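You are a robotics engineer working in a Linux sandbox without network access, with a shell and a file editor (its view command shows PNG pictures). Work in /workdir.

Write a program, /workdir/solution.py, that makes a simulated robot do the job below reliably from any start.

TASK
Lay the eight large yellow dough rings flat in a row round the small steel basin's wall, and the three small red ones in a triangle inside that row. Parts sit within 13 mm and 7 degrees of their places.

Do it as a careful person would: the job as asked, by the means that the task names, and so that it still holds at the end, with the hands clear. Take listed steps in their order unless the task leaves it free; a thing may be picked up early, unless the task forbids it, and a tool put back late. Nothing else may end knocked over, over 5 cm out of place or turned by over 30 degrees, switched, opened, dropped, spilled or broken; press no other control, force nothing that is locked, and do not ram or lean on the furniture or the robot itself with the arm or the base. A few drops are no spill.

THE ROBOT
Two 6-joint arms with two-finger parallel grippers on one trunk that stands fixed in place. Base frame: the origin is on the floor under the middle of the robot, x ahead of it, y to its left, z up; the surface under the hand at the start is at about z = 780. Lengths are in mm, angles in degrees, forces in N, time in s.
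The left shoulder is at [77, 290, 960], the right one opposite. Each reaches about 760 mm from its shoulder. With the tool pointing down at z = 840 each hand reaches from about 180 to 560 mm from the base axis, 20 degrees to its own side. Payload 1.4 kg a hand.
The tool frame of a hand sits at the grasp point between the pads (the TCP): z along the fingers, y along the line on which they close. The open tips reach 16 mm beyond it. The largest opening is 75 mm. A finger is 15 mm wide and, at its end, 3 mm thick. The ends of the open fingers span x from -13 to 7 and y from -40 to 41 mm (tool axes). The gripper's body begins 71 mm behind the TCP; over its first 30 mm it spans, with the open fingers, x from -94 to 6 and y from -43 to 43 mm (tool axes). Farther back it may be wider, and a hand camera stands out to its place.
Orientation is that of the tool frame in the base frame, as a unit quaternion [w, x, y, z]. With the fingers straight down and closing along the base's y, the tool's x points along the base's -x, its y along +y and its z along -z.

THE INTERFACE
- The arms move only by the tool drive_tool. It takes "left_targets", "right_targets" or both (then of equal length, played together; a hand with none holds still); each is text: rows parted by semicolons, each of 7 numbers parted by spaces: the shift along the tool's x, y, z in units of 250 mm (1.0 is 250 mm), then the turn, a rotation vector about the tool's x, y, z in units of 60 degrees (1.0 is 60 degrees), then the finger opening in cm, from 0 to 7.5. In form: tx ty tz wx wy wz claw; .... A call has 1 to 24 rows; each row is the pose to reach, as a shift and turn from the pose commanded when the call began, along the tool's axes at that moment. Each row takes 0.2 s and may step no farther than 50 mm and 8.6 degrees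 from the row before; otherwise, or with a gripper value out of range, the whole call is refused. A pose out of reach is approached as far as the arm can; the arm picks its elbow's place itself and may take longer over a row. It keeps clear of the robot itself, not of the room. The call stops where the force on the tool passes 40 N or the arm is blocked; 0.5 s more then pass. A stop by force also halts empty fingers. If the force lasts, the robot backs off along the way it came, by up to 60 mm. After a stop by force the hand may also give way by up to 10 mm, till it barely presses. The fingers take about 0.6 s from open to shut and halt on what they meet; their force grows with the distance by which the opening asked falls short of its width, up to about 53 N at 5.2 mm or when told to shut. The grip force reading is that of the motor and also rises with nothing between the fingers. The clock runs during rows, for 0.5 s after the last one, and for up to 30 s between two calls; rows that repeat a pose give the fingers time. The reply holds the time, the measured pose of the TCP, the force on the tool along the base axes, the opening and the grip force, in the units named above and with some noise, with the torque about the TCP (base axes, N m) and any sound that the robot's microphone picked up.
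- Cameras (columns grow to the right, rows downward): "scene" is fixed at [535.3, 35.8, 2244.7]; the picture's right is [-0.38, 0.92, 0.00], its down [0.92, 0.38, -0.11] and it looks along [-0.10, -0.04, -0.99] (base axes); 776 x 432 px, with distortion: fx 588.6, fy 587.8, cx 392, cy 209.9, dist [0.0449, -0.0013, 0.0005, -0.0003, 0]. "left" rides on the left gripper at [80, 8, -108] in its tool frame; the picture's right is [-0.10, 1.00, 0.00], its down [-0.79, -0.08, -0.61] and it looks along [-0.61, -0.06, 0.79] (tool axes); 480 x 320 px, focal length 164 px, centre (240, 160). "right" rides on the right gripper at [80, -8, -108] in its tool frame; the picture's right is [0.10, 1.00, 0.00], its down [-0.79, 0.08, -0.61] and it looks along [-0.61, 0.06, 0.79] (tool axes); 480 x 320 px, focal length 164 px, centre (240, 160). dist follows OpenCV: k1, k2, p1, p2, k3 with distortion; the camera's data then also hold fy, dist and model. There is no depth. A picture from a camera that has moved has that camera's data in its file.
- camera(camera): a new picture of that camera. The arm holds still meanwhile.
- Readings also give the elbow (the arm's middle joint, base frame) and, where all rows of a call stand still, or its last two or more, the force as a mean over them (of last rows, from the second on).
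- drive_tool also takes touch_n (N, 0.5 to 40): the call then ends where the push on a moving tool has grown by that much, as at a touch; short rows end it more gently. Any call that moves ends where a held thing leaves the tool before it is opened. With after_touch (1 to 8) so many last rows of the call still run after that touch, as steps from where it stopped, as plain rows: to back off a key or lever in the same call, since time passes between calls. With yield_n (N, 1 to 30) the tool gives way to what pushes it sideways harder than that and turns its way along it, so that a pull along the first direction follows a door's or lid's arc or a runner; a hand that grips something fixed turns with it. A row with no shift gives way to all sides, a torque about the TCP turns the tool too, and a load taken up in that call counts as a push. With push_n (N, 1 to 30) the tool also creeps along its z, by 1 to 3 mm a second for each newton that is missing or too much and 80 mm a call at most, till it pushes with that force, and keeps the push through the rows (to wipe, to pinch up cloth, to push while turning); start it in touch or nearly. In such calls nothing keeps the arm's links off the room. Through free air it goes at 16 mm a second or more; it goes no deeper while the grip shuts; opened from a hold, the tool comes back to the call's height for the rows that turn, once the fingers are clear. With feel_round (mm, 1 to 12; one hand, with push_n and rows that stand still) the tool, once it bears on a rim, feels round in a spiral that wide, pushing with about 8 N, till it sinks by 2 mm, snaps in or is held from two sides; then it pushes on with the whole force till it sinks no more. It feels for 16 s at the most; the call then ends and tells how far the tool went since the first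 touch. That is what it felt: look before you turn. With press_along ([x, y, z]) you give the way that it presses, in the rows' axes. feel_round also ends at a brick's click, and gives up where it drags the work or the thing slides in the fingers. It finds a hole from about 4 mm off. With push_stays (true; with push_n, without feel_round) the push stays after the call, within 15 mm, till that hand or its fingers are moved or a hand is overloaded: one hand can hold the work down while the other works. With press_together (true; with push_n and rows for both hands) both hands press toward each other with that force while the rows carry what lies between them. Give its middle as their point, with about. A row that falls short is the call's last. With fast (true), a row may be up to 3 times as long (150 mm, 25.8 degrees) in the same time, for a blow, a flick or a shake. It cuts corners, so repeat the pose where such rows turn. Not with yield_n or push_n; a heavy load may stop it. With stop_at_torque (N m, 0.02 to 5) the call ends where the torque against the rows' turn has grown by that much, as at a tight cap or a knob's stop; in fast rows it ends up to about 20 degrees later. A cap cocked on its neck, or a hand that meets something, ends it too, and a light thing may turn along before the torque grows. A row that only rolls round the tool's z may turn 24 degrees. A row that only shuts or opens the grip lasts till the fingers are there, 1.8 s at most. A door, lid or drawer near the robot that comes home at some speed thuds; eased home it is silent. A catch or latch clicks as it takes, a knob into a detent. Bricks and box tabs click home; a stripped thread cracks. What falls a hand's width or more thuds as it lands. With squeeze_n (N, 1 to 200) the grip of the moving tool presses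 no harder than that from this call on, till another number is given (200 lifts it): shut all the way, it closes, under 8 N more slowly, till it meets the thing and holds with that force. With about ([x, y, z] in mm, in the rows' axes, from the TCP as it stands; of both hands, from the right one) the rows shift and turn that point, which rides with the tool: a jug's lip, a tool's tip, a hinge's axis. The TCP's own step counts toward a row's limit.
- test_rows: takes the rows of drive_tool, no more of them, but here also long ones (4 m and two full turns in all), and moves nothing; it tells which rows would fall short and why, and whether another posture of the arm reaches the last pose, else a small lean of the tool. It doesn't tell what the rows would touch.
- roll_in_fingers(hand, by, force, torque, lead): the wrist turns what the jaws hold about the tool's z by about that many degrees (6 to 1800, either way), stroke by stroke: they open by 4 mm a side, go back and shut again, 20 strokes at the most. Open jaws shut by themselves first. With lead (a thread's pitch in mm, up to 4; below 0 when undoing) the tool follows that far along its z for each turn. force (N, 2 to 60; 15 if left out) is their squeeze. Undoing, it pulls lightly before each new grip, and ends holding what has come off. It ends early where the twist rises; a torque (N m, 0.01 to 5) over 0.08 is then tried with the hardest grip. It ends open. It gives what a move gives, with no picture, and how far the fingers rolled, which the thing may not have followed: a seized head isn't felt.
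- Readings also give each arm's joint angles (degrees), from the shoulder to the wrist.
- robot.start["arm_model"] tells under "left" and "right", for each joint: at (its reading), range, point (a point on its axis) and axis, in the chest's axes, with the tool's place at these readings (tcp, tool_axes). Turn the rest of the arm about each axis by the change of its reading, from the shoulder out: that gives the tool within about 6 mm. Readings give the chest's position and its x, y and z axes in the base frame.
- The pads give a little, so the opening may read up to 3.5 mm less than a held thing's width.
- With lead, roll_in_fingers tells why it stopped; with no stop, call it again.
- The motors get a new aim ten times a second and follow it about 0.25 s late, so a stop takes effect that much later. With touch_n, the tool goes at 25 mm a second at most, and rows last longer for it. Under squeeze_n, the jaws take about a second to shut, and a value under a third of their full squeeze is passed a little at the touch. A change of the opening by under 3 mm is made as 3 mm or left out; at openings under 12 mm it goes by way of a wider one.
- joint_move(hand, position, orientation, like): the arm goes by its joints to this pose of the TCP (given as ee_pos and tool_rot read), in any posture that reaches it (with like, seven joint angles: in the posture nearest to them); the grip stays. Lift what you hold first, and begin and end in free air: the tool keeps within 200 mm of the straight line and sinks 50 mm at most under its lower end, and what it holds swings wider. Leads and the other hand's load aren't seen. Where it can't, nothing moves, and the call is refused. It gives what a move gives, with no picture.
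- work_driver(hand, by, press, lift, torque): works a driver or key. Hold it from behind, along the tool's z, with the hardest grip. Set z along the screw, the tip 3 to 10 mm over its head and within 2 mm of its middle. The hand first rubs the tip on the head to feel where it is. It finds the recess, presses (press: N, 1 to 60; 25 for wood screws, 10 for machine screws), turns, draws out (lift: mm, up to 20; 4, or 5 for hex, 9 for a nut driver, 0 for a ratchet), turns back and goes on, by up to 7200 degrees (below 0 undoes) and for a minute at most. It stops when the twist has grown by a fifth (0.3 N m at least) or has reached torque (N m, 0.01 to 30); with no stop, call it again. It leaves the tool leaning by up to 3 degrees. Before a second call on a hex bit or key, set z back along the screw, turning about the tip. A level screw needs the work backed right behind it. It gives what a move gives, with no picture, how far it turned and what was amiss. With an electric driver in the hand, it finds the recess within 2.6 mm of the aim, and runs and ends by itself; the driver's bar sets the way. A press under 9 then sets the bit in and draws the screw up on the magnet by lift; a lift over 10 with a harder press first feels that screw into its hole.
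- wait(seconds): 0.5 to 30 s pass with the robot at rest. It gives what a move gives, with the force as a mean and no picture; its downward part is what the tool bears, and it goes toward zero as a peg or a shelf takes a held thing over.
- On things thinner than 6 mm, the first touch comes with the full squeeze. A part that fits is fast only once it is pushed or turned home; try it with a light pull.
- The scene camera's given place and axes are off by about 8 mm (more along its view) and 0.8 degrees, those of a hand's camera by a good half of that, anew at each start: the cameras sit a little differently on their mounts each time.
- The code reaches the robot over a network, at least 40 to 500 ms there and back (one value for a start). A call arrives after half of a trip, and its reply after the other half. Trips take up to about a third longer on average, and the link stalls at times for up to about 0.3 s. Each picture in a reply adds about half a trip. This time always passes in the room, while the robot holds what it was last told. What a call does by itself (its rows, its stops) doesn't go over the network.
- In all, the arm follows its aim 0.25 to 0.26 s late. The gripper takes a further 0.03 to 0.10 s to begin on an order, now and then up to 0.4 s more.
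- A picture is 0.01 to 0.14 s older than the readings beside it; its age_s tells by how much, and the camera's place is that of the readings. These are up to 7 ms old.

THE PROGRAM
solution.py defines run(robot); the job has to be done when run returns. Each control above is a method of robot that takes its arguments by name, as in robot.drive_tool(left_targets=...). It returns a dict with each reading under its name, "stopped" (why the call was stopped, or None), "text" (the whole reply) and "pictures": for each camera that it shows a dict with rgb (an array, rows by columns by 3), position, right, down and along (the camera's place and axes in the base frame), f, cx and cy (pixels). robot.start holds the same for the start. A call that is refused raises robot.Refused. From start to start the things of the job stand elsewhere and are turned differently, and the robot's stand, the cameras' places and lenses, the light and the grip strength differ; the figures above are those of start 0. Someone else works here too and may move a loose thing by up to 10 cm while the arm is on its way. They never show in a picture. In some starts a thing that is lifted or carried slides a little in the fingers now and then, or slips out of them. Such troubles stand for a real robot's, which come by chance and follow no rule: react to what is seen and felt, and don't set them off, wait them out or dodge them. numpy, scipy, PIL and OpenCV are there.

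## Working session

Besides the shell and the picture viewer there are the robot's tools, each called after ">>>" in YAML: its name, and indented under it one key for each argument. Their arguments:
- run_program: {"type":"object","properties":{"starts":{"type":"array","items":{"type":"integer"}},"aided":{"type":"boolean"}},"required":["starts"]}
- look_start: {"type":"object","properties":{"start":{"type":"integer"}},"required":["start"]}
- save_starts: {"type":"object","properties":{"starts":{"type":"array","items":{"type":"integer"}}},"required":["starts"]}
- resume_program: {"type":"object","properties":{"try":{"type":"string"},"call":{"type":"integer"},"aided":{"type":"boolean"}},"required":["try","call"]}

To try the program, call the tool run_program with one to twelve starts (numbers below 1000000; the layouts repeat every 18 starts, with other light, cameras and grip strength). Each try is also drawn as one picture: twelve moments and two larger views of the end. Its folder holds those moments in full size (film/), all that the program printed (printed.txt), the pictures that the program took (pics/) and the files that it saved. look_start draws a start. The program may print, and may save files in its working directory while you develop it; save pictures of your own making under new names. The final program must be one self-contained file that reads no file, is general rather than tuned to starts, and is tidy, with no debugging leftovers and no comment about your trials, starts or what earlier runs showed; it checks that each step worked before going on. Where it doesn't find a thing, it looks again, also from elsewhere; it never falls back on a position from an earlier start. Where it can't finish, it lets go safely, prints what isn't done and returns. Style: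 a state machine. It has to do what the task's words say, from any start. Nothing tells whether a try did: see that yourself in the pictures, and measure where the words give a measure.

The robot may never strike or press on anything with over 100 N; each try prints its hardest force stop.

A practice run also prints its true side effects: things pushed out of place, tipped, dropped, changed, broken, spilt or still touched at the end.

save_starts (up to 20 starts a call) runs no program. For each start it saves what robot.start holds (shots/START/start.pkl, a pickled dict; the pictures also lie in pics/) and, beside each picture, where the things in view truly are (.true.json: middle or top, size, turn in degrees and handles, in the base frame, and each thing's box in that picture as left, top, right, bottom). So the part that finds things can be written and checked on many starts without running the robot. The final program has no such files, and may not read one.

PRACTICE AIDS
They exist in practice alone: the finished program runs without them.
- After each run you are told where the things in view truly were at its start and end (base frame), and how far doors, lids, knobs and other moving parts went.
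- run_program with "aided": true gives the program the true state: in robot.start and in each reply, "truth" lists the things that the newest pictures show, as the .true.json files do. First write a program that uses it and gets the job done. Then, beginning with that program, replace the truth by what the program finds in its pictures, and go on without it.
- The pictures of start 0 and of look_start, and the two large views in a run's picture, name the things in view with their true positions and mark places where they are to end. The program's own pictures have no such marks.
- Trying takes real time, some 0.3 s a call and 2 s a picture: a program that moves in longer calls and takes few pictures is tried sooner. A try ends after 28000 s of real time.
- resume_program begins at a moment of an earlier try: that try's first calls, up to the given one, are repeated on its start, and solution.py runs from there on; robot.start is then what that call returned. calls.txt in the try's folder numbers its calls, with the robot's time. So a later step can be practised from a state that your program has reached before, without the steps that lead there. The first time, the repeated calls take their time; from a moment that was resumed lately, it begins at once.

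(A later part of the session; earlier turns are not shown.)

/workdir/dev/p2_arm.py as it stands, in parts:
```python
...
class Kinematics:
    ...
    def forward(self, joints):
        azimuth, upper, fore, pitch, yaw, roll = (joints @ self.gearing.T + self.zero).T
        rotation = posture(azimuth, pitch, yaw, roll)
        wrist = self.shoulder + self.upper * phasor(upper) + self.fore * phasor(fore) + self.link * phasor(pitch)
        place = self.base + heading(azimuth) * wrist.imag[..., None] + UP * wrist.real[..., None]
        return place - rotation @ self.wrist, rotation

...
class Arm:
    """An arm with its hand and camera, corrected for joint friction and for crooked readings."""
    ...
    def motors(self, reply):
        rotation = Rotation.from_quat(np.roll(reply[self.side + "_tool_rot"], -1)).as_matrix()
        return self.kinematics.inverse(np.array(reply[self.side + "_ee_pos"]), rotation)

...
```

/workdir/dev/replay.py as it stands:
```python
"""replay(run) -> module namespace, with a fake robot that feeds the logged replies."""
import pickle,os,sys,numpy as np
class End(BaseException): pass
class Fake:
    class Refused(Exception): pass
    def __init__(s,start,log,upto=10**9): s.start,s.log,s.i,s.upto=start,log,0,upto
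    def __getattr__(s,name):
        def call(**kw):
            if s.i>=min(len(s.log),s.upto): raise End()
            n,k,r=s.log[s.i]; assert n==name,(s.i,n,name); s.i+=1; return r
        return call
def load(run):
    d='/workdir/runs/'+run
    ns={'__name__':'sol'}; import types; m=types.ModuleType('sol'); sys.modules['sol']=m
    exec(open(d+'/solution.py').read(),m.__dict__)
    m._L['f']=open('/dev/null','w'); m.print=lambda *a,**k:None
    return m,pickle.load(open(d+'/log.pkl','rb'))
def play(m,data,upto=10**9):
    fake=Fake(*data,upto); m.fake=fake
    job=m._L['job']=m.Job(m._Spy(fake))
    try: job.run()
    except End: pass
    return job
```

```bash
cd /workdir/dev; export OMP_NUM_THREADS=1; cat an_aim.py; cat > an_lag.py <<'E'
from replay import *
np.set_printoptions(precision=2,suppress=True,linewidth=220,sign=' ')
m,data=load(sys.argv[1]); rg=[tuple(map(int,a.split('-'))) for a in sys.argv[2:]]
np.set_printoptions(precision=2,suppress=True,linewidth=220,sign=' ')
lead=m.Arm.lead
def spy(self,goals,learn):
    i0=m.fake.i; j0=self.joints.copy(); lag=self.lag.copy()
    try: lead(self,goals,learn)
    finally:
        if any(a<=i0<=b for a,b in rg):
            r=data[1][m.fake.i-1][2]; mot=self.motors(r); g=goals[-1]
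            print(i0,self.side[0],'L' if learn else '-','want',g-j0,'lag',self.aim-mot,'miss',self.joints-g,'mm',np.round(self.kinematics.forward(self.joints)[0]-self.kinematics.forward(g)[0],1))
m.Arm.lead=spy
job=play(m,data,max(b for a,b in rg)+3)
for a in job.arms: print(a.side,'lag',a.lag)
E
python an_lag.py 018_start7 66-140; python an_lag.py 018_start11 56-106
```

```text
from mont import *
exec(''.join(open(f).read() for f in ('p0_head.py','p1_vision.py','p2_arm.py')))
np.set_printoptions(precision=2,suppress=True,linewidth=200)
def trace(run):
    st,log=pickle.load(open(f'/workdir/runs/{run}/log.pkl','rb'))
    K={s:Kinematics(st,s) for s in ('left','right')}
    def meas(r,s): return np.array(r[s+'_ee_pos']),Rotation.from_quat(np.roll(r[s+'_tool_rot'],-1)).as_matrix()
    C={s:meas(st,s) for s in K};M={s:K[s].inverse(*C[s]) for s in K};out=[]
    for i,(n,k,r) in enumerate(log):
        if n=='joint_move':
            s=k['hand'];C[s]=np.array(k['position']),Rotation.from_quat(np.roll(k['orientation'],-1)).as_matrix();M[s]=K[s].inverse(*meas(r,s))
        if n!='drive_tool': continue
        s='left' if 'left_targets' in k else 'right'
        rows=np.array([list(map(float,x.split())) for x in k[s+'_targets'].split(';')])
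        p,R=C[s];P=p+rows[:,:3]*250@R.T;Rs=R@turn(np.radians(rows[:,3:6]*60))
        A=K[s].inverse(P,Rs);m=K[s].inverse(*meas(r,s))
        out.append(dict(i=i,s=s,a0=K[s].inverse(p,R),A=A,m0=M[s],m=m,r=r,rows=rows,k=k))
        C[s]=meas(r,s) if r['stopped'] else (P[-1],Rs[-1]);M[s]=m
    return st,log,K,out
if __name__=='__main__':
    st,log,K,out=trace(sys.argv[1])
    for rg in sys.argv[2:]:
        a,b=map(int,rg.split('-'))
        for o in out:
            if a<=o['i']<=b:
                print(o['i'],o['s'][0],len(o['A']),'aim0-m0',o['a0']-o['m0'],'aim-m0',o['A'][-1]-o['m0'],'moved',o['m']-o['m0'],'aim-m',o['A'][-1]-o['m'])
        print()
69 r L want [ 0.68 -0.38  8.24 -8.44 -0.14  0.98] lag [ 0.64 -2.28  1.26 -1.24 -1.01  0.9 ] miss [-0.26  0.8  -0.41  0.14  0.19 -0.15] mm [ 2.3 -1.6 -4.7]
71 r L want [ 0.49 -0.51 -0.36  0.17 -0.    0.33] lag [ 0.47 -2.12 -1.15  0.91 -0.83  0.7 ] miss [ 0.03  0.36  0.3   0.19  0.02  0.11] mm [-1.7 -2.8 -4.4]
72 r L want [-0.03 -0.36 -0.3  -0.19 -0.02 -0.11] lag [ 0.44 -2.19 -0.93 -0.9  -1.01 -0.84] miss [ 0.06  0.27 -0.05 -0.26  0.2   0.09] mm [ 0.4  0.6 -1.8]
73 r - want [ 0.24  0.65  2.4  -3.05 -0.21  0.22] lag [ 0.56  1.77  1.99 -2.51 -0.95  0.47] miss [-0.07 -0.32 -0.95  1.47  0.03  0.3 ] mm [ 0.4 -0.8  6.6]
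78 r - want [ 0.   -2.45 -6.19  8.65  0.    0.  ] lag [ 0.06 -2.02 -1.42  1.29 -0.04  0.07] miss [ 0.07 -0.03  0.46 -0.27 -0.03 -0.04] mm [-1.  -0.4 -1.8]
80 r - want [-37.95   4.05  -7.87 -12.92  15.55 128.62] lag [-0.63 -2.73  0.93 -0.96  1.28  1.09] miss [ 0.25  0.74  0.1  -0.08 -0.46 -0.33] mm [-2.7  2.5 -7. ]
83 r L want [-0.67  2.58  3.78 -7.08  0.31 -0.15] lag [-0.66  1.18  1.2  -1.1   0.9  -0.71] miss [ 0.28  0.27 -0.17  0.06 -0.12 -0.04] mm [-1.2  2.6 -1.6]
85 r L want [-0.27 -0.68  1.03 -0.52  0.12  0.04] lag [-0.69 -2.47  0.8  -0.77  0.96 -0.61] miss [ 0.18  0.42  0.31 -0.31 -0.09 -0.13] mm [-1.9  1.2 -5.1]
86 r L want [-0.18 -0.42 -0.31  0.31  0.09  0.13] lag [-0.65 -2.48 -1.06  0.82  0.93  0.53] miss [ 0.06  0.33  0.1   0.19 -0.02  0.23] mm [-2.2 -0.1 -3.5]
87 r - want [-0.06  0.98  2.08 -3.67  0.02 -0.23] lag [-0.67  1.63  1.39 -3.22  0.99 -0.94] miss [ 0.09 -0.31 -0.42  2.29 -0.08  0.19] mm [-6.5 -1.5  3.5]
89 r - want [-0.   -2.59 -8.15 10.73  0.   -0.  ] lag [-0.44 -2.02 -2.08  1.47  0.97 -0.69] miss [-0.06 -0.13  1.08 -0.54 -0.02  0.08] mm [-1.8 -1.2 -3.9]
91 r - want [  0.   -47.24  39.09  24.6   -6.15 -21.91] lag [-0.54 -1.77  0.8   1.16 -0.86 -0.84] miss [ 0.08 -0.38  0.17 -0.23 -0.06  0.09] mm [-0.2  0.6  0.8]
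95 r - want [143.26  53.51 -54.73 -11.2    9.95 109.41] lag [ 0.45  1.47 -0.68  0.56  0.94  0.68] miss [ 0.   -0.14 -0.33  0.36 -0.07 -0.02] mm [-0.3 -0.   2.7]
99 r L want [  0.19  -1.11  12.74 -11.63   0.06   0.04] lag [ 0.5   1.31  0.09 -0.48  0.9   0.42] miss [-0.06  0.01  0.9  -0.45 -0.05  0.07] mm [-0.4 -2.1 -4.5]
101 r - want [-0.12  0.63  1.43 -2.64 -0.03 -0.31] lag [-0.75  1.94  0.38 -0.67  0.87 -0.79] miss [ 0.13 -0.62  0.28 -0.06  0.    0.03] mm [-1.   1.   4.5]
106 r - want [  0.    -0.7  -11.76  12.46   0.     0.  ] lag [-0.4   2.1  -1.84  1.39  0.85 -0.39] miss [-0.15 -0.78  0.83 -0.46 -0.03 -0.04] mm [ 1.3 -0.6  3.4]
108 r - want [ -43.03   -6.5    15.33    2.06   -5.15 -179.22] lag [-0.55 -2.55  0.96 -0.8  -0.82 -0.67] miss [-0.07  0.4  -0.3   0.07 -0.06 -0.09] mm [ 0.5 -0.3 -2. ]
113 r - want [-0.   -0.02 -0.19  0.21  0.   -0.  ] lag [-0.49 -2.01 -1.21  0.98 -0.84 -0.6 ] miss [-0.04 -0.49  0.2  -0.05  0.01 -0.05] mm [ 0.3 -0.3  3.1]
114 r - want [  0.   -46.97  38.62  11.1   -5.4   70.96] lag [-0.81 -1.7   1.19  0.68 -1.12  0.44] miss [ 0.26 -0.45 -0.53  0.25  0.25  0.22] mm [ 0.2  0.8  4. ]
118 l - want [105.22  38.86 -27.31 -16.45   1.88  17.18] lag [ 0.39  1.41 -0.53 -0.69  0.89  0.79] miss [-0.01  0.04 -0.32 -0.42 -0.11 -0.04] mm [ 2.7 -1.8  0.8]
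121 l L want [-0.04  3.59  4.36 -7.24  0.02 -0.06] lag [ 0.23  1.49  0.86 -0.68  0.75  0.52] miss [ 0.16 -0.04 -0.01 -0.42  0.03  0.24] mm [ 1.  -2.1  0.1]
123 l L want [-0.14 -0.25  0.78 -0.07  0.03 -0.21] lag [-0.31 -1.59  1.1  -0.7   0.78 -0.58] miss [-0.07  0.14 -0.24 -0.01  0.   -0.17] mm [ 1.2  0.1 -0.1]
124 l - want [ 0.08  1.23  1.51 -2.62 -0.    0.17] lag [-0.28  1.4   1.15 -1.16  0.8   0.7 ] miss [-0.11  0.07 -0.18  0.25 -0.02  0.05] mm [ 0.2  0.8  0.3]
129 l - want [ 0.   -4.43 -7.47 11.89  0.   -0.  ] lag [-0.07 -2.22 -0.18  0.29  0.71  0.76] miss [-0.23  0.7  -0.67  0.81  0.14 -0.12] mm [-0.1  2.7 -2.2]
131 l - want [ 13.9   12.29 -21.25 -13.2   22.45  27.51] lag [ 0.58  0.58  1.57 -1.77  1.25  1.04] miss [-0.2   0.89 -2.5   0.86 -0.4  -0.29] mm [ 3.7 -2.2  4.2]
133 l L want [ 0.02  1.76  7.18 -8.27  0.2   0.13] lag [ 0.43  2.03 -0.03 -0.65  0.64  0.44] miss [ 0.05 -0.57  1.04 -0.27  0.16  0.27] mm [-1.5  1.2  0.1]
135 l L want [ 0.15 -1.18  2.67 -1.59 -0.14  0.05] lag [ 0.57 -2.75  1.19 -1.28 -1.06  0.57] miss [-0.19  1.23 -0.54  0.49  0.21 -0.09] mm [-0.2  3.7 -9.4]
136 l L want [ 0.19 -1.23  0.54 -0.49 -0.21  0.09] lag [ 0.54 -2.69  1.1  -1.27 -1.08  0.67] miss [-0.16  1.18 -0.45  0.47  0.23 -0.06] mm [-0.5  3.6 -9.3]
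137 l - want [ 0.16 -0.08  2.34 -3.46 -0.23  0.06] lag [ 0.5  -2.21  1.06 -1.04 -1.21  0.61] miss [-0.05 -0.41 -0.2   0.04  0.26  0.  ] mm [ 2.1 -0.2  5.2]
139 l - want [ 0.   -2.1  -8.62 10.72 -0.    0.  ] lag [ 0.46 -1.25 -2.76  2.15 -1.17  0.72] miss [-0.01 -0.54  1.91 -1.05 -0.13 -0.13] mm [-1.8  1.4 -4.3]
left lag [[-0.55 -1.89 -0.89 -1.09 -1.05 -0.72]
 [ 0.65  1.78  0.9   1.18  0.86  0.69]]
right lag [[-0.82 -2.21 -1.05 -0.81 -1.02 -0.81]
 [ 0.69  1.38  0.7   1.01  1.02  0.71]]
56 r - want [133.74  43.66 -33.89 -22.93  -0.57 -93.05] lag [-0.6   1.71 -1.18 -0.9  -0.66 -0.9 ] miss [ 0.27 -0.26  0.33 -0.16 -0.12  0.15] mm [-2.6  1.2  0.6]
60 r L want [  0.82  -0.9   11.94 -10.82   0.     0.99] lag [ 0.76 -1.69  0.59 -1.17 -0.79  1.1 ] miss [-0.38  0.22  0.26  0.07 -0.18 -0.35] mm [ 1.4 -3.4 -3.5]
62 r L want [ 0.45  0.2  -1.44  0.77 -0.04  0.48] lag [ 0.62  1.53 -1.38  1.27 -0.74  0.93] miss [-0.07 -0.08  0.53 -0.17 -0.24 -0.02] mm [-1.  -1.6 -2.1]
63 r - want [ 0.03  1.9  -0.19 -1.99  0.24 -0.02] lag [ 0.58  1.97 -1.08 -1.73  0.99  0.67] miss [ 0.01 -0.48 -0.01  0.6  -0.14  0.28] mm [-1.1 -0.9  3.6]
68 r - want [ 0.   -3.6  -7.28 10.88  0.    0.  ] lag [ 0.21 -1.75 -1.58  1.18  0.55  0.44] miss [ 0.13  0.19  0.49 -0.   -0.    0.13] mm [-2.3 -1.6 -4.4]
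70 r - want [-33.96   4.38  -8.34 -10.58  -0.13  92.55] lag [-0.43 -2.59  0.55 -1.38 -0.88  0.92] miss [ 0.05  1.06  0.18  0.25  0.05 -0.01] mm [ -3.4  -1.3 -11.3]
73 r - want [23.77  3.91 -9.62  4.05 -0.25 -0.17] lag [ 0.37  1.59 -0.65  0.94 -0.81 -0.86] miss [ 0.22 -0.1  -0.44  0.24 -0.    0.18] mm [-1.2  2.2  3.2]
75 r L want [-0.23  1.14  6.54 -7.47 -0.01 -0.11] lag [-0.57  1.7   0.69 -1.4  -0.8  -0.85] miss [ 0.25 -0.21  0.04  0.27  0.    0.13] mm [-2.5  1.   1.5]
77 r L want [-0.24  0.02  0.47 -0.72 -0.04 -0.06] lag [-0.47  1.73  0.57 -1.53 -0.81 -0.7 ] miss [ 0.   -0.28  0.14  0.27  0.01 -0.01] mm [-0.7 -0.9  1.6]
78 r - want [-0.    1.34  2.58 -4.06 -0.01  0.01] lag [-0.48  1.95  1.46 -2.27 -0.74 -0.68] miss [ 0.01 -0.37 -0.81  0.89 -0.05 -0.04] mm [ 0.5  1.   7. ]
80 r - want [ 0.   -1.3  -7.87  9.17  0.    0.  ] lag [-0.31 -1.52 -3.02  2.35 -0.66 -0.48] miss [-0.16  0.02  1.93 -1.18 -0.17 -0.17] mm [-1.  -3.1 -9.7]
81 r - want [  0.   -52.6   46.17  33.97  -0.76  -0.37] lag [-0.32 -1.33  0.52  1.45 -1.06 -0.57] miss [ 0.01 -0.23  0.13 -0.28  0.24 -0.18] mm [ 0.9 -0.1  0.3]
85 r - want [125.04  50.08 -43.78 -33.53  -2.62  -4.13] lag [ 0.42  2.75 -3.11 -0.16 -0.91 -0.73] miss [ 0.16 -1.17  2.02 -1.18  0.14 -0.01] mm [-1.9 -0.4  1.2]
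88 r L want [-0.24  3.94  1.9  -5.68 -0.26 -0.1 ] lag [-0.4   1.25  1.47 -1.51 -0.88 -0.75] miss [-0.01  0.33 -0.82  0.14  0.1  -0.04] mm [ 1.8  1.6  1.2]
90 r - want [ 0.13  3.63 -3.23 -0.07 -0.2   0.08] lag [ 0.71  2.23 -0.67 -0.77 -0.84  0.94] miss [-0.13 -0.8  -0.41 -0.69 -0.02 -0.03] mm [  5.3   4.3  11.2]
92 r - want [ 0.   -0.48 -8.53  9.02  0.    0.  ] lag [ 0.56  1.44 -1.07  1.01 -0.79  0.78] miss [ 0.14 -0.01 -0.02  0.17 -0.06  0.15] mm [-1.7  0.6 -0. ]
93 r - want [  0.   -56.73  54.96  31.31   1.76   4.78] lag [ 0.18 -1.5   0.51  1.37  1.13  0.8 ] miss [ 0.38 -0.06  0.45 -0.19 -0.35  0.06] mm [-2.8  1.1 -1.5]
97 r - want [125.45  50.14 -44.62 -33.76   0.2    1.67] lag [ 0.44  1.89 -1.33 -0.95  1.01  0.29] miss [ 0.14 -0.46  0.24 -0.47 -0.17  0.59] mm [-0.8  2.8  3.7]
101 r L want [-0.24  1.78  6.69 -7.99  0.06 -0.63] lag [-0.42  1.25  1.84 -2.02  1.02 -0.75] miss [ 0.04  0.18 -0.88  0.59 -0.16 -0.02] mm [ 0.1  1.5  2.5]
103 r - want [ 0.01  4.02 -3.6  -0.44  0.09  0.08] lag [-0.4   2.63 -1.58 -1.07  0.86  0.93] miss [-0.02 -1.28  0.49 -0.63 -0.01 -0.01] mm [  2.4   2.6  10.7]
105 r - want [ 0.   -0.83 -7.97  8.8   0.    0.  ] lag [-0.31 -1.8   0.4   0.27  0.83  0.92] miss [-0.08  0.18 -1.57  0.91  0.03  0.01] mm [ 1.9  0.9  6.1]
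106 r - want [  0.   -55.32  53.44  32.03  -1.21  -0.85] lag [-0.16 -1.55  1.25  1.   -0.96 -0.49] miss [-0.15 -0.01  0.03  0.18  0.11 -0.23] mm [ 0.4 -1.4  0.1]
left lag [[-0.58 -1.51 -0.89 -1.18 -0.95 -0.8 ]
 [ 0.58  1.51  0.89  1.18  0.95  0.8 ]]
right lag [[-0.63 -1.62 -1.13 -1.78 -0.96 -0.82]
 [ 0.78  1.41  1.32  1.26  0.95  0.97]]
```

```bash
cd /workdir; ls; ls dev; wc -l dev/p*.py; cat dev/build.sh; cat dev/p0_head.py
```

```text
__pycache__
dev
pics
runs
shots
solution.py
start0
a.py
an_aim.py
an_block.py
an_drift.py
an_drift2.py
an_lag.py
an_model.py
an_pinch.py
an_pnp.py
an_reset.py
an_stroke.py
arm0.py
arm1.py
build.sh
calib0.py
calib1.py
ex_pnp.py
ex_rec.py
exp1.py
exp2.py
exp3.py
exp4.py
exp5.py
exp6.py
kin.py
lagstat.py
mont.py
old
p0_head.py
p1_vision.py
p2_arm.py
p3_plan.py
p4_job.py
p5_dbg.py
replay.py
t_board.py
t_finger.py
t_kin.py
t_plan.py
t_rim.py
t_scene.py
t_table.py
t_tmp.py
v_edge.py
v_hand.py
v_mask.py
v_rim.py
vis0.py
x_red.py
  172 dev/p0_head.py
  299 dev/p1_vision.py
  383 dev/p2_arm.py
  306 dev/p3_plan.py
  374 dev/p4_job.py
   98 dev/p5_dbg.py
 1632 total
#!/bin/bash
cd /workdir/dev
if [ "$1" = final ]; then cat p0_head.py p1_vision.py p2_arm.py p3_plan.py p4_job.py | grep -v '#DBG' > ../solution.py
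else cat p0_head.py p1_vision.py p2_arm.py p3_plan.py p4_job.py p5_dbg.py > ../solution.py; fi
python -m py_compile ../solution.py && wc -l ../solution.py
"""Lay eight yellow dough rings round the basin's wall and three red ones inside them.

The job is a state machine that looks afresh before every transfer:

    SURVEY -> CALIBRATE -> SURVEY -> DECIDE -> APPROACH -> GRASP -> CARRY -> LAY -> INSPECT
           -> SURVEY -> DECIDE -> ... -> INSPECT -> SURVEY -> DECIDE -> FINISH

SEARCH looks for rings that the scene camera doesn't show, and RECOVER follows any stop.

The scene camera tells what lies where; the hand cameras guide each grasp and each
setting down.  A ring is held across its width, too lightly to dent it.  Where the hand
that reaches a ring does not reach its place, it lays it down within reach of the other.

Lengths are in mm and angles in degrees, in the base frame unless said otherwise.
"""
from collections import Counter
from contextlib import suppress
from copy import copy
from dataclasses import dataclass, field, replace
from enum import Enum

import cv2
import numpy as np
from scipy import ndimage
from scipy.optimize import least_squares
from scipy.spatial.transform import Rotation

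# The things of the job.
TABLE_Z = 780.0
BOARD_Z = 792.0
FLOOR_Z = 784.0                               # the basin's floor
FLOOR_RADIUS = 103.0
RIM_Z, RIM_RADIUS, RIM_TUBE = 815.0, 119.0, 2.5
TUBE = 5.0                                    # radius of the strand of dough
RADIUS = {"yellow": 21.7, "red": 13.7}        # of the circle that the strand follows
COUNT = {"yellow": 8, "red": 3}
PATTERN = {"yellow": 75.0, "red": 25.5}       # from the basin's middle to the rings' middles
GRIP = {"yellow": 47.0, "red": 33.0}          # the opening that holds a ring with about 1.5 N
TOLERANCE = 8.0                               # a ring farther than this from its place is laid anew

# The hand, in its tool frame.
TIP_Z = 16.0
FINGER_Z = np.r_[TIP_Z:-25:-4, -32, -42, -52]                 # where a finger's sections are taken
FINGER_BACK = np.minimum(-2.5 - 1.05 * (TIP_Z - FINGER_Z), -5)
FINGER_FRONT = np.minimum(5 + 0.4 * (TIP_Z - FINGER_Z), 7)
FINGER_THICKNESS = np.interp(FINGER_Z, [-52, -37, -22, -11, 16], [24, 15, 7.5, 5.5, 3])
FINGERTIP = np.array([3.5, 1.7, TIP_Z])       # the corner that the camera sees; y from the pad
PINCH_X = -1.0                                # where the pads meet a ring
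BODY = ((-94, 7), (-43, 43), (-110, -71))
WRIST = ((-90, 0), (-45, 45), (-200, -150))
CAMERA = ((62, 98), (-23, 23), (-125, -92))

UP = np.array([0.0, 0.0, 1.0])
DOWNWARD = np.diag([-1.0, 1.0, -1.0])         # the tool's axes with the fingers straight down


# ---------------------------------------------------------------------------- geometry

def norm(v):
    return np.linalg.norm(v, axis=-1)


def unit(v):
    return v / np.maximum(norm(v), 1e-9)[..., None]


def turn(vector):
    """The rotation matrices of rotation vectors (radians)."""
    return Rotation.from_rotvec(np.array(vector, float)).as_matrix()


def turn_vector(matrix):
    return Rotation.from_matrix(matrix).as_rotvec()


def about(axis, degrees):
    """Rotations by the given angles about axis 0, 1 or 2."""
    return turn(np.multiply.outer(np.radians(degrees), np.eye(3)[axis]))


def heading(degrees):
    """Level unit vectors."""
    a = np.radians(degrees)
    return np.stack([np.cos(a), np.sin(a), np.zeros_like(a)], -1)


def bearing(v):
    return np.degrees(np.arctan2(v[..., 1], v[..., 0]))


def angle_between(a, b):
    return np.degrees(np.arccos(np.clip(np.sum(a * b, -1), -1, 1)))


def apart(a, b):
    """The level distance between points."""
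    return norm((a - b)[..., :2])


def at_height(point, z):
    return np.array([point[0], point[1], z])


def spokes(normal, count):
    """Unit vectors spread evenly round a normal."""
    first = unit(np.cross(normal, [0.6, 0.8, 0.0]))
    a = np.arange(count) * 2 * np.pi / count
    return np.outer(np.cos(a), first) + np.outer(np.sin(a), np.cross(normal, first))


def corners(box):
    return np.stack(np.meshgrid(*box), -1).reshape(-1, 3).astype(float)


def finger(opening, side):
    """Points round one finger (side -1 or 1): six for each section, from the tip up."""
    x = np.repeat(np.linspace(FINGER_BACK, FINGER_FRONT, 3, axis=1), 2, axis=1)
    y = side * (opening / 2 + np.outer(FINGER_THICKNESS, [0, 1] * 3))
    return np.stack(np.broadcast_arrays(x, y, FINGER_Z[:, None]), -1)


def fingertips(opening):
    return np.vstack([finger(opening, side)[0] for side in (-1, 1)])


def shrink(vector, by):
    """What is left of a vector beyond a dead zone."""
    return unit(vector) * max(norm(vector) - by, 0)


def excess(value, scale):
    """A cost that grows as the square of a positive value."""
    return (np.maximum(value, 0) / scale) ** 2


@dataclass(eq=False)
class Ring:
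    kind: str
    centre: np.ndarray
    normal: np.ndarray = field(default_factory=UP.copy)
    quality: float = 0.0                      # the share of its visible outline that was found
    sightings: list = field(default_factory=list)     # (view, centre in that view)
    examined: bool = False                    # a hand camera has measured how it lies
    faulty: bool = False                      # it rests on another ring or on the wall
    tries: int = 0

    @property
    def radius(self):
        return RADIUS[self.kind]

    @property
    def width(self):
        return 2 * (self.radius + TUBE)

    @property
    def tilt(self):
        return float(angle_between(self.normal, UP))

    def carried(self, position, rotation):
        """From the frame of a tool at this pose to the base frame."""
        return Ring(self.kind, position + rotation @ self.centre, rotation @ self.normal)

    def in_tool(self, position, rotation):
        return self.carried(-position @ rotation, rotation.T)

    def distance(self, points):
        """From points to the ring's surface."""
        d = points - self.centre
        along = d @ self.normal
        across = np.sqrt(np.maximum(np.sum(d * d, -1) - along ** 2, 0))
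        return np.hypot(across - self.radius, along) - TUBE
```

```bash
cd /workdir; cat dev/p2_arm.py
```

```text
# ---------------------------------------------------------------------------- the arms

JOINTS = [0, 1, 3, 4, 5, 6]                   # of the seven readings; the third is a dummy
ELBOW, ROLL = 2, 5
TRAVEL_Z = 842.0                              # fingertips and rings pass over the basin from here up
FELT = 0.6                                    # N: the least squeeze that tells of a ring
STROKE = 3.3                                  # a longer stroke of the fingers overshoots


class Stopped(Exception):
    """The robot ended a move early."""


class Slipping(Stopped):
    """The robot took the held thing for lost; a light grip may set that off, too."""


def posture(azimuth, pitch, yaw, roll):
    """The tool's axes for the angles of the arm's plane and of the wrist."""
    return about(2, azimuth) @ about(1, pitch) @ about(0, yaw) @ about(2, roll) @ DOWNWARD


def wrist_angles(azimuth, rotation):
    """The inverse of posture: pitch, yaw and roll."""
    m = about(2, -azimuth) @ rotation @ DOWNWARD
    return np.degrees([np.arctan2(m[..., 0, 2], m[..., 2, 2]), -np.arcsin(np.clip(m[..., 1, 2], -1, 1)),
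                       np.arctan2(m[..., 1, 0], m[..., 1, 1])])


def phasor(degrees):
    return np.exp(1j * np.radians(degrees))


class Kinematics:
    """An arm that swings about the vertical, pitches thrice, yaws and rolls.

    Points in the arm's plane are complex numbers: height + 1j * distance from the base.
    """

    def __init__(self, start, side):
        model = start["arm_model"][side]
        chest, origin = np.array(start["chest axes"]), np.array(start["chest position"])
        points = np.array(model["point"])[JOINTS] @ chest + origin
        axes = np.array(model["axis"])[JOINTS] @ chest
        tool = Rotation.from_matrix((np.array(model["tool_axes"]) @ chest).T).as_matrix()
        wrist = points[5] + axes[5] * ((points[4] - points[5]) @ axes[5])
        outward = unit(np.cross(axes[1], UP))
        self.base = at_height(points[0], 0.0)
        self.wrist = (wrist - np.array(model["tcp"]) @ chest - origin) @ tool
        chain = (np.vstack([points[1:4], wrist]) - self.base) @ (UP + 1j * outward)
        upper, fore, link = np.diff(chain)
        pitch, yaw, roll = wrist_angles(bearing(outward), tool)
        self.shoulder, self.upper, self.fore = chain[0], abs(upper), abs(fore)
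        self.link = link / phasor(pitch)
        # The angles of the plane, the links and the wrist are gearing @ joints + zero.
        self.gearing = np.diag(np.sign([axes[0] @ UP, 1, 1, 1, axes[4] @ outward, axes[5] @ UP]))
        self.gearing[[2, 3, 3], [1, 1, 2]] = 1
        angles = np.r_[bearing(outward), np.angle([upper, fore], deg=True), pitch, yaw, roll]
        self.zero = angles - self.gearing @ np.array(model["at"])[JOINTS]
        self.limits = np.array(model["range"])[JOINTS].T
        self.limits[0, ELBOW] = self.zero[1] - self.zero[2] + 7       # just short of straight

    def forward(self, joints):
        azimuth, upper, fore, pitch, yaw, roll = (joints @ self.gearing.T + self.zero).T
        rotation = posture(azimuth, pitch, yaw, roll)
        wrist = self.shoulder + self.upper * phasor(upper) + self.fore * phasor(fore) + self.link * phasor(pitch)
        place = self.base + heading(azimuth) * wrist.imag[..., None] + UP * wrist.real[..., None]
        return place - rotation @ self.wrist, rotation

    def inverse(self, position, rotation):
        """The joints for tool poses; out of reach, the elbow comes out straight."""
        wrist = position + rotation @ self.wrist - self.base
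        azimuth = bearing(wrist)
        pitch, yaw, roll = wrist_angles(azimuth, rotation)
        span = wrist[..., 2] + 1j * norm(wrist[..., :2]) - self.shoulder - self.link * phasor(pitch)
        cosine = (abs(span) ** 2 - self.upper ** 2 - self.fore ** 2) / (2 * self.upper * self.fore)
        bend = np.degrees(np.arccos(np.clip(cosine, -1, 1)))
        upper = np.angle(span / (self.upper + self.fore * phasor(bend)), deg=True)
        return self.joints_for(np.stack([azimuth, upper, upper + bend, pitch, yaw, roll], -1))

    def joints_for(self, angles):
        return (angles - self.zero) @ np.linalg.inv(self.gearing).T

    def margins(self, joints):
        return np.minimum(joints - self.limits[0], self.limits[1] - joints)

    def between(self, first, last):
        """Joints that ease the tool from one pose to another, straight in height and radius."""
        (start, end), turns = self.forward(np.array([first, last]))
        angle = max(np.degrees(norm(turn_vector(turns[0].T @ turns[1]))), abs(last - first)[[0, ROLL]].max())
        count = int(np.ceil(max(norm(end - start) / 26, angle / 5))) + 1
        part = 0.5 - 0.5 * np.cos(np.pi * np.arange(1, count + 1) / count)
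        plain = first + np.outer(part, last - first)
        ends = np.array([(bearing(p - self.base), apart(p, self.base), p[2]) for p in (start, end)])
        azimuth, radius, height = (ends[0] + np.outer(part, ends[1] - ends[0])).T
        places = self.base + heading(azimuth) * radius[:, None] + np.outer(height, UP)
        exact = self.inverse(places, self.forward(plain)[1])
        return np.where((self.margins(exact) > 0).all(1)[:, None], exact, plain)


class Arm:
    """An arm with its hand and camera, corrected for joint friction and for crooked readings."""
    FRICTION = np.array([0.38, 1.45, 0.85, 1.1, 0.85, 0.75])  # by how much a moving motor trails its aim
    PLAY = np.array([0.2, 0.06, 0.04, 0.08, 0.1, 0.05])       # and its link trails the motor
    LAG = np.outer([-1, 1], FRICTION + PLAY)                  # going down, going up
    SPREAD = np.array([2.5, 2.5, 2.5, 2.5, 2.5, 3.0, 25.0, 25.0, 4.0])    # of offsets and shift

    def __init__(self, robot, side, arms):
        self.robot, self.side, self.arms = robot, side, arms
        self.kinematics = Kinematics(robot.start, side)
        self.aim = self.motors(robot.start)   # the joints of the commanded pose
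        self.read(robot.start)
        self.opening = self.width
        self.lag = self.LAG.copy()
        self.offsets, self.shift = np.zeros(6), np.zeros(3)       # from the readings to the table
        self.landmarks = []                   # (joints, point in the camera's frame, on the table)
        view = View(robot.start["pictures"][side])
        position, rotation = self.pose()
        self.mount = self.given_mount = (view.position - position) @ rotation
        self.mount_axes = rotation.T @ view.axes
        self.tip_rays = {-1: [], 1: []}       # from the camera to each fingertip, in the tool frame
        self.parked = False
        self.gripped = self.held = None       # the ring in the tool frame: as taken, and as last seen

    # Poses

    def motors(self, reply):
        rotation = Rotation.from_quat(np.roll(reply[self.side + "_tool_rot"], -1)).as_matrix()
        return self.kinematics.inverse(np.array(reply[self.side + "_ee_pos"]), rotation)

    def settle(self, motors):
        self.joints = motors - self.PLAY * np.clip((self.aim - motors) / 0.15, -1, 1)

    def read(self, reply):
        self.settle(self.motors(reply))
        self.width = reply[self.side + "_gripper_width"]
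        self.squeeze = reply[self.side + "_gripper_force"]
        if reply["stopped"]:                  # then both arms are told to stay where they are
            for arm in self.arms:
                arm.aim = arm.motors(reply)
            raise (Slipping if "left the tool" in reply["stopped"] else Stopped)(reply["stopped"])

    def pose(self):
        position, rotation = self.kinematics.forward(self.joints + self.offsets)
        return position + self.shift, rotation

    def solve(self, position, rotation):
        return self.kinematics.inverse(position - self.shift, rotation) - self.offsets

    def strain(self, position, rotation):
        """A cost for poses near the end of the arm's reach; infinite for those beyond it."""
        margins = self.kinematics.margins(self.solve(position, rotation))
        cost = excess([10, 10, 24, 10, 10, 10] - margins, np.array([5, 5, 12, 5, 5, 8])).sum(-1)
        return np.where((margins > [4, 4, 9, 3, 4, 4]).all(-1), cost, np.inf)

    def overhang(self, rotation):
        """How far the fingertips, or the ring that they hold, reach below the TCP."""
        lowest = (fingertips(self.opening) @ rotation[2]).min()
        if self.held:
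            ring = self.held.carried(np.zeros(3), rotation)
            lowest = min(lowest, ring.centre[2] - ring.radius * norm(ring.normal[:2]) - TUBE)
        return -lowest

    def over(self, place, rotation, gap):
        """Where the TCP is when the held ring hangs over a place, with this gap under all."""
        return at_height(place - rotation @ self.held.centre, place[2] - TUBE + gap + self.overhang(rotation))

    def tucked(self, azimuth):
        """Joints with the hand drawn in high above the table."""
        return self.kinematics.joints_for(np.array([azimuth, 8.0, 84.0, 0.0, 0.0, 0.0]))

    def azimuth(self, joints):
        return (self.kinematics.gearing @ joints + self.kinematics.zero)[0]

    # Moves

    def drive(self, aims, openings):
        for i in range(0, len(aims), 24):
            origin, frame = self.kinematics.forward(self.aim)
            positions, rotations = self.kinematics.forward(np.array(aims[i:i + 24]))
            rows = np.column_stack([(positions - origin) @ frame / 250,
                                    np.degrees(turn_vector(frame.T @ rotations)) / 60,
                                    np.array(openings[i:i + 24]) / 10])
            text = "; ".join(" ".join(f"{value:.6f}" for value in row) for row in rows)
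            reply = self.robot.drive_tool(**{self.side + "_targets": text})
            self.aim, self.opening = aims[i:i + 24][-1], openings[i:i + 24][-1]
            self.read(reply)

    def follow(self, goals, learn=False):
        """Move through the goals (joints); whether a slip was real is left to the next look."""
        for _ in range(8):
            with suppress(Slipping):
                return self.lead(goals, learn)
        raise Stopped("the ring keeps slipping")

    def lead(self, goals, learn):
        """Lead each joint along the way by as much as it trails."""
        path = [self.joints]
        for goal in goals:
            path.extend(self.kinematics.between(path[-1], goal))
        aims, reached, way = [self.aim], self.joints, np.zeros(6, int)
        for joints in path[1:]:
            moving = abs(joints - reached) > 0.08
            new_way = np.where(moving, np.sign(joints - reached), way).astype(int)
            lag = np.where(new_way > 0, self.lag[1], self.lag[0])
            if (new_way != way).any() and not way.all():      # take up the slack before setting off
                aims.append(np.where(new_way != way, reached + lag, aims[-1]))
            aims.append(np.where(moving, joints + lag, aims[-1]))
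            reached, way = np.where(moving, joints, reached), new_way
        rows = []
        for first, last in zip(aims, aims[1:]):
            (start, end), turns = self.kinematics.forward(np.array([first, last]))
            angle = np.degrees(norm(turn_vector(turns[0].T @ turns[1])))
            count = int(max(norm(end - start) / 46, angle / 8)) + 1
            rows.extend(np.linspace(first, last, count + 1)[1:])
        rows += [rows[-1]] * 2
        self.drive(rows, [self.opening] * len(rows))
        missed = reached - self.joints
        if learn and abs(missed).max() < 1.2:                 # else something was in the way
            self.lag += 0.45 * np.clip(missed, -0.7, 0.7) * np.array([way < 0, way > 0])
            self.lag = np.clip(self.lag, self.LAG - 0.7, self.LAG + 0.7)

    def travel(self, position, rotation):
        """Go to a pose at travelling height, from another such pose or from the parking place."""
        goal = self.solve(position, rotation)
        goals = [self.tucked(self.azimuth(goal)), goal] if self.parked else [goal]
        self.parked = False
        self.follow(np.clip(goals, *self.kinematics.limits))

    def hover(self, position, rotation):
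        self.travel(at_height(position, TRAVEL_Z + self.overhang(rotation)), rotation)

    def step(self, position, rotation, touching=False):
        """Make a short move; returns what it is off by."""
        self.follow([np.clip(self.solve(position, rotation), *self.kinematics.limits)], learn=not touching)
        return self.pose()[0] - position

    def mend(self, position, rotation, tolerance):
        """Step to a pose, up to twice, while the hand is farther from it sideways than tolerance."""
        for _ in range(2):
            if apart(self.pose()[0], position) > tolerance:
                self.step(position, rotation)

    def touch_down(self, position, rotation):
        """Lower the hand at a pose till a surface holds it back; returns how far above the pose."""
        for beyond in (2.5, 5.5, 8.5):
            short = self.step(position - beyond * UP, rotation, touching=True)[2]
            if short > 1.3:
                break
        return short - beyond

    def rise(self):
        """Go straight up to travelling height."""
        position, rotation = self.pose()
        top = at_height(position, max(position[2], TRAVEL_Z + self.overhang(rotation)))
        self.follow([np.clip(self.solve(top, rotation), *self.kinematics.limits)])

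    def park(self):
        """Swing out of the scene camera's view; the move by joints also sets the commanded pose anew."""
        if self.parked:
            return
        self.follow([self.tucked(self.azimuth(self.joints))])
        goal = self.tucked(75.0 * np.sign(self.kinematics.base[1]))
        position, rotation = self.kinematics.forward(goal)
        reply = self.robot.joint_move(hand=self.side, position=position.tolist(),
                                      orientation=np.roll(Rotation.from_matrix(rotation).as_quat(), 1).tolist(),
                                      like=np.insert(goal, 2, 0.0).tolist())
        self.aim = goal
        self.read(reply)
        self.parked = True

    # The fingers

    def open(self, *openings):
        with suppress(Slipping):
            self.drive([self.aim] * len(openings), openings)

    def take(self, ring):
        """Close on a ring (in the tool frame) in short strokes, so as not to dent it."""
        for strokes in (3, 2, 1, 0):
            self.open(GRIP[ring.kind] + strokes * STROKE)
        self.gripped = self.held = ring

    def let_go(self, opening):
        self.gripped = self.held = None
        self.open(opening, opening)
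        self.rise()

    # The camera

    def look(self):
        """A picture, posed in the table's frame, with the hand itself masked."""
        view = View(self.robot.camera(camera=self.side)["pictures"][self.side])
        rotation = view.axes @ self.mount_axes.T
        self.settle(self.kinematics.inverse(view.position - rotation @ self.given_mount, rotation))
        position, rotation = self.pose()
        view.position, view.axes = position + rotation @ self.mount, rotation @ self.mount_axes
        parts = [corners(((-30, 9), np.array([-1, 1]) * max(48, self.width / 2 + 28), (-100, -66)))]
        for side in (-1, 1):
            parts += [finger(self.width, side)[:11], finger(self.width, side)[10:]]
        for part in parts:
            view.hide(position + part @ rotation.T)
        return view

    def check_held(self, view):
        """See how the ring now sits in the fingers, and mask it; tells whether it is seen or felt."""
        position, rotation = self.pose()
        guess = self.gripped.carried(position, rotation)
        round_again = view.unsquashed(guess.centre, rotation[:, 1], self.width / (guess.width + 0.6))
        seen = locate_ring(round_again, guess, 7.5, (4, 4, 2), 10.0)
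        dbg_held(self, self.gripped, seen)  #DBG
        found = seen is not None and seen.quality > 0.6 and norm(seen.centre - guess.centre) < 16
        if found:
            seen = seen.in_tool(position, rotation)
            shift, ray = seen.centre - self.gripped.centre, unit(seen.centre - self.mount)
            along = ray * (shift @ ray)       # this shows only in the ring's size
            pivot = shrink(np.cross(self.gripped.normal, seen.normal) * (0, 1, 0), np.radians(5))
            self.held = Ring(seen.kind, seen.centre - along + shrink(along, 2), turn(pivot) @ self.gripped.normal)
        ring = self.held.carried(position, rotation)
        view.hide(ring.centre + ring.width / 2 * spokes(ring.normal, 16), 4)
        return found or self.squeeze > FELT

    @staticmethod
    def wide_tip(side):
        return (FINGERTIP + (0, 37.5, 0)) * (1, side, 1)

    def sight_fingertips(self, wide):
        """Find the fingertips in a picture taken wide open, against one taken nearly shut."""
        self.open(12.0, 12.0)
        narrow = self.look()
        position, rotation = self.pose()
        for side, rays in self.tip_rays.items():
            ray = find_fingertip(wide, narrow, position + rotation @ self.wide_tip(side))
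            if ray is not None:
                rays.append(ray @ rotation)

    def fit_mount(self):
        """Place the camera on the hand where the rays to both fingertips meet."""
        matrix, pull = np.eye(3) / 400, self.given_mount / 400
        for side, rays in self.tip_rays.items():
            if rays:
                ray = unit(np.median(rays, 0))
                across = np.eye(3) - np.outer(ray, ray)
                matrix, pull = matrix + across, pull + across @ self.wide_tip(side)
        self.mount = np.linalg.solve(matrix, pull)

    def knows_fingertips(self):
        """Whether most sightings of each fingertip, and at least two, agree."""
        return all(rays and np.sum(angle_between(unit(np.median(rays, 0)), np.array(rays)) < 0.2) >= 2
                   for rays in self.tip_rays.values())

    def note(self, view, seen, place):
        """Remember that what the view shows at seen lies at place on the table."""
        self.landmarks.append((self.joints, (seen - view.position) @ view.axes, place.copy()))

    def anchor(self, view, seen, place, trust):
        """Shift the arm's frame, till the next refit, so that seen comes to lie at place.

        How far off a thing is shows only in its size; of that, the part trust is believed.
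        """
        ray = seen - view.position
        shift = place - seen - ray * (1 - trust) * (place - seen)[2] / ray[2]
        self.shift, view.position = self.shift + shift, view.position + shift

    def refit(self):
        """Fit the joints' offsets and the shift to all landmarks."""
        if not self.landmarks:
            return
        joints, seen, places = map(np.array, zip(*self.landmarks))
        rays, distances = unit(seen), norm(seen)[:, None]
        sideways, lengthways = 1.5 + distances / 300, 1 + distances ** 2 / 10000

        def misfits(x):
            position, rotation = self.kinematics.forward(joints + x[:6])
            in_tool = np.einsum("ni,nij->nj", places - position - x[6:], rotation)
            error = (in_tool - self.mount) @ self.mount_axes - seen
            along = np.sum(error * rays, 1)[:, None] * rays
            return np.r_[((error - along) / sideways + along / lengthways).ravel(), x / self.SPREAD]

        fit = least_squares(misfits, np.r_[self.offsets, self.shift], loss="soft_l1", x_scale=self.SPREAD)
        self.offsets, self.shift = fit.x[:6], fit.x[6:]
```

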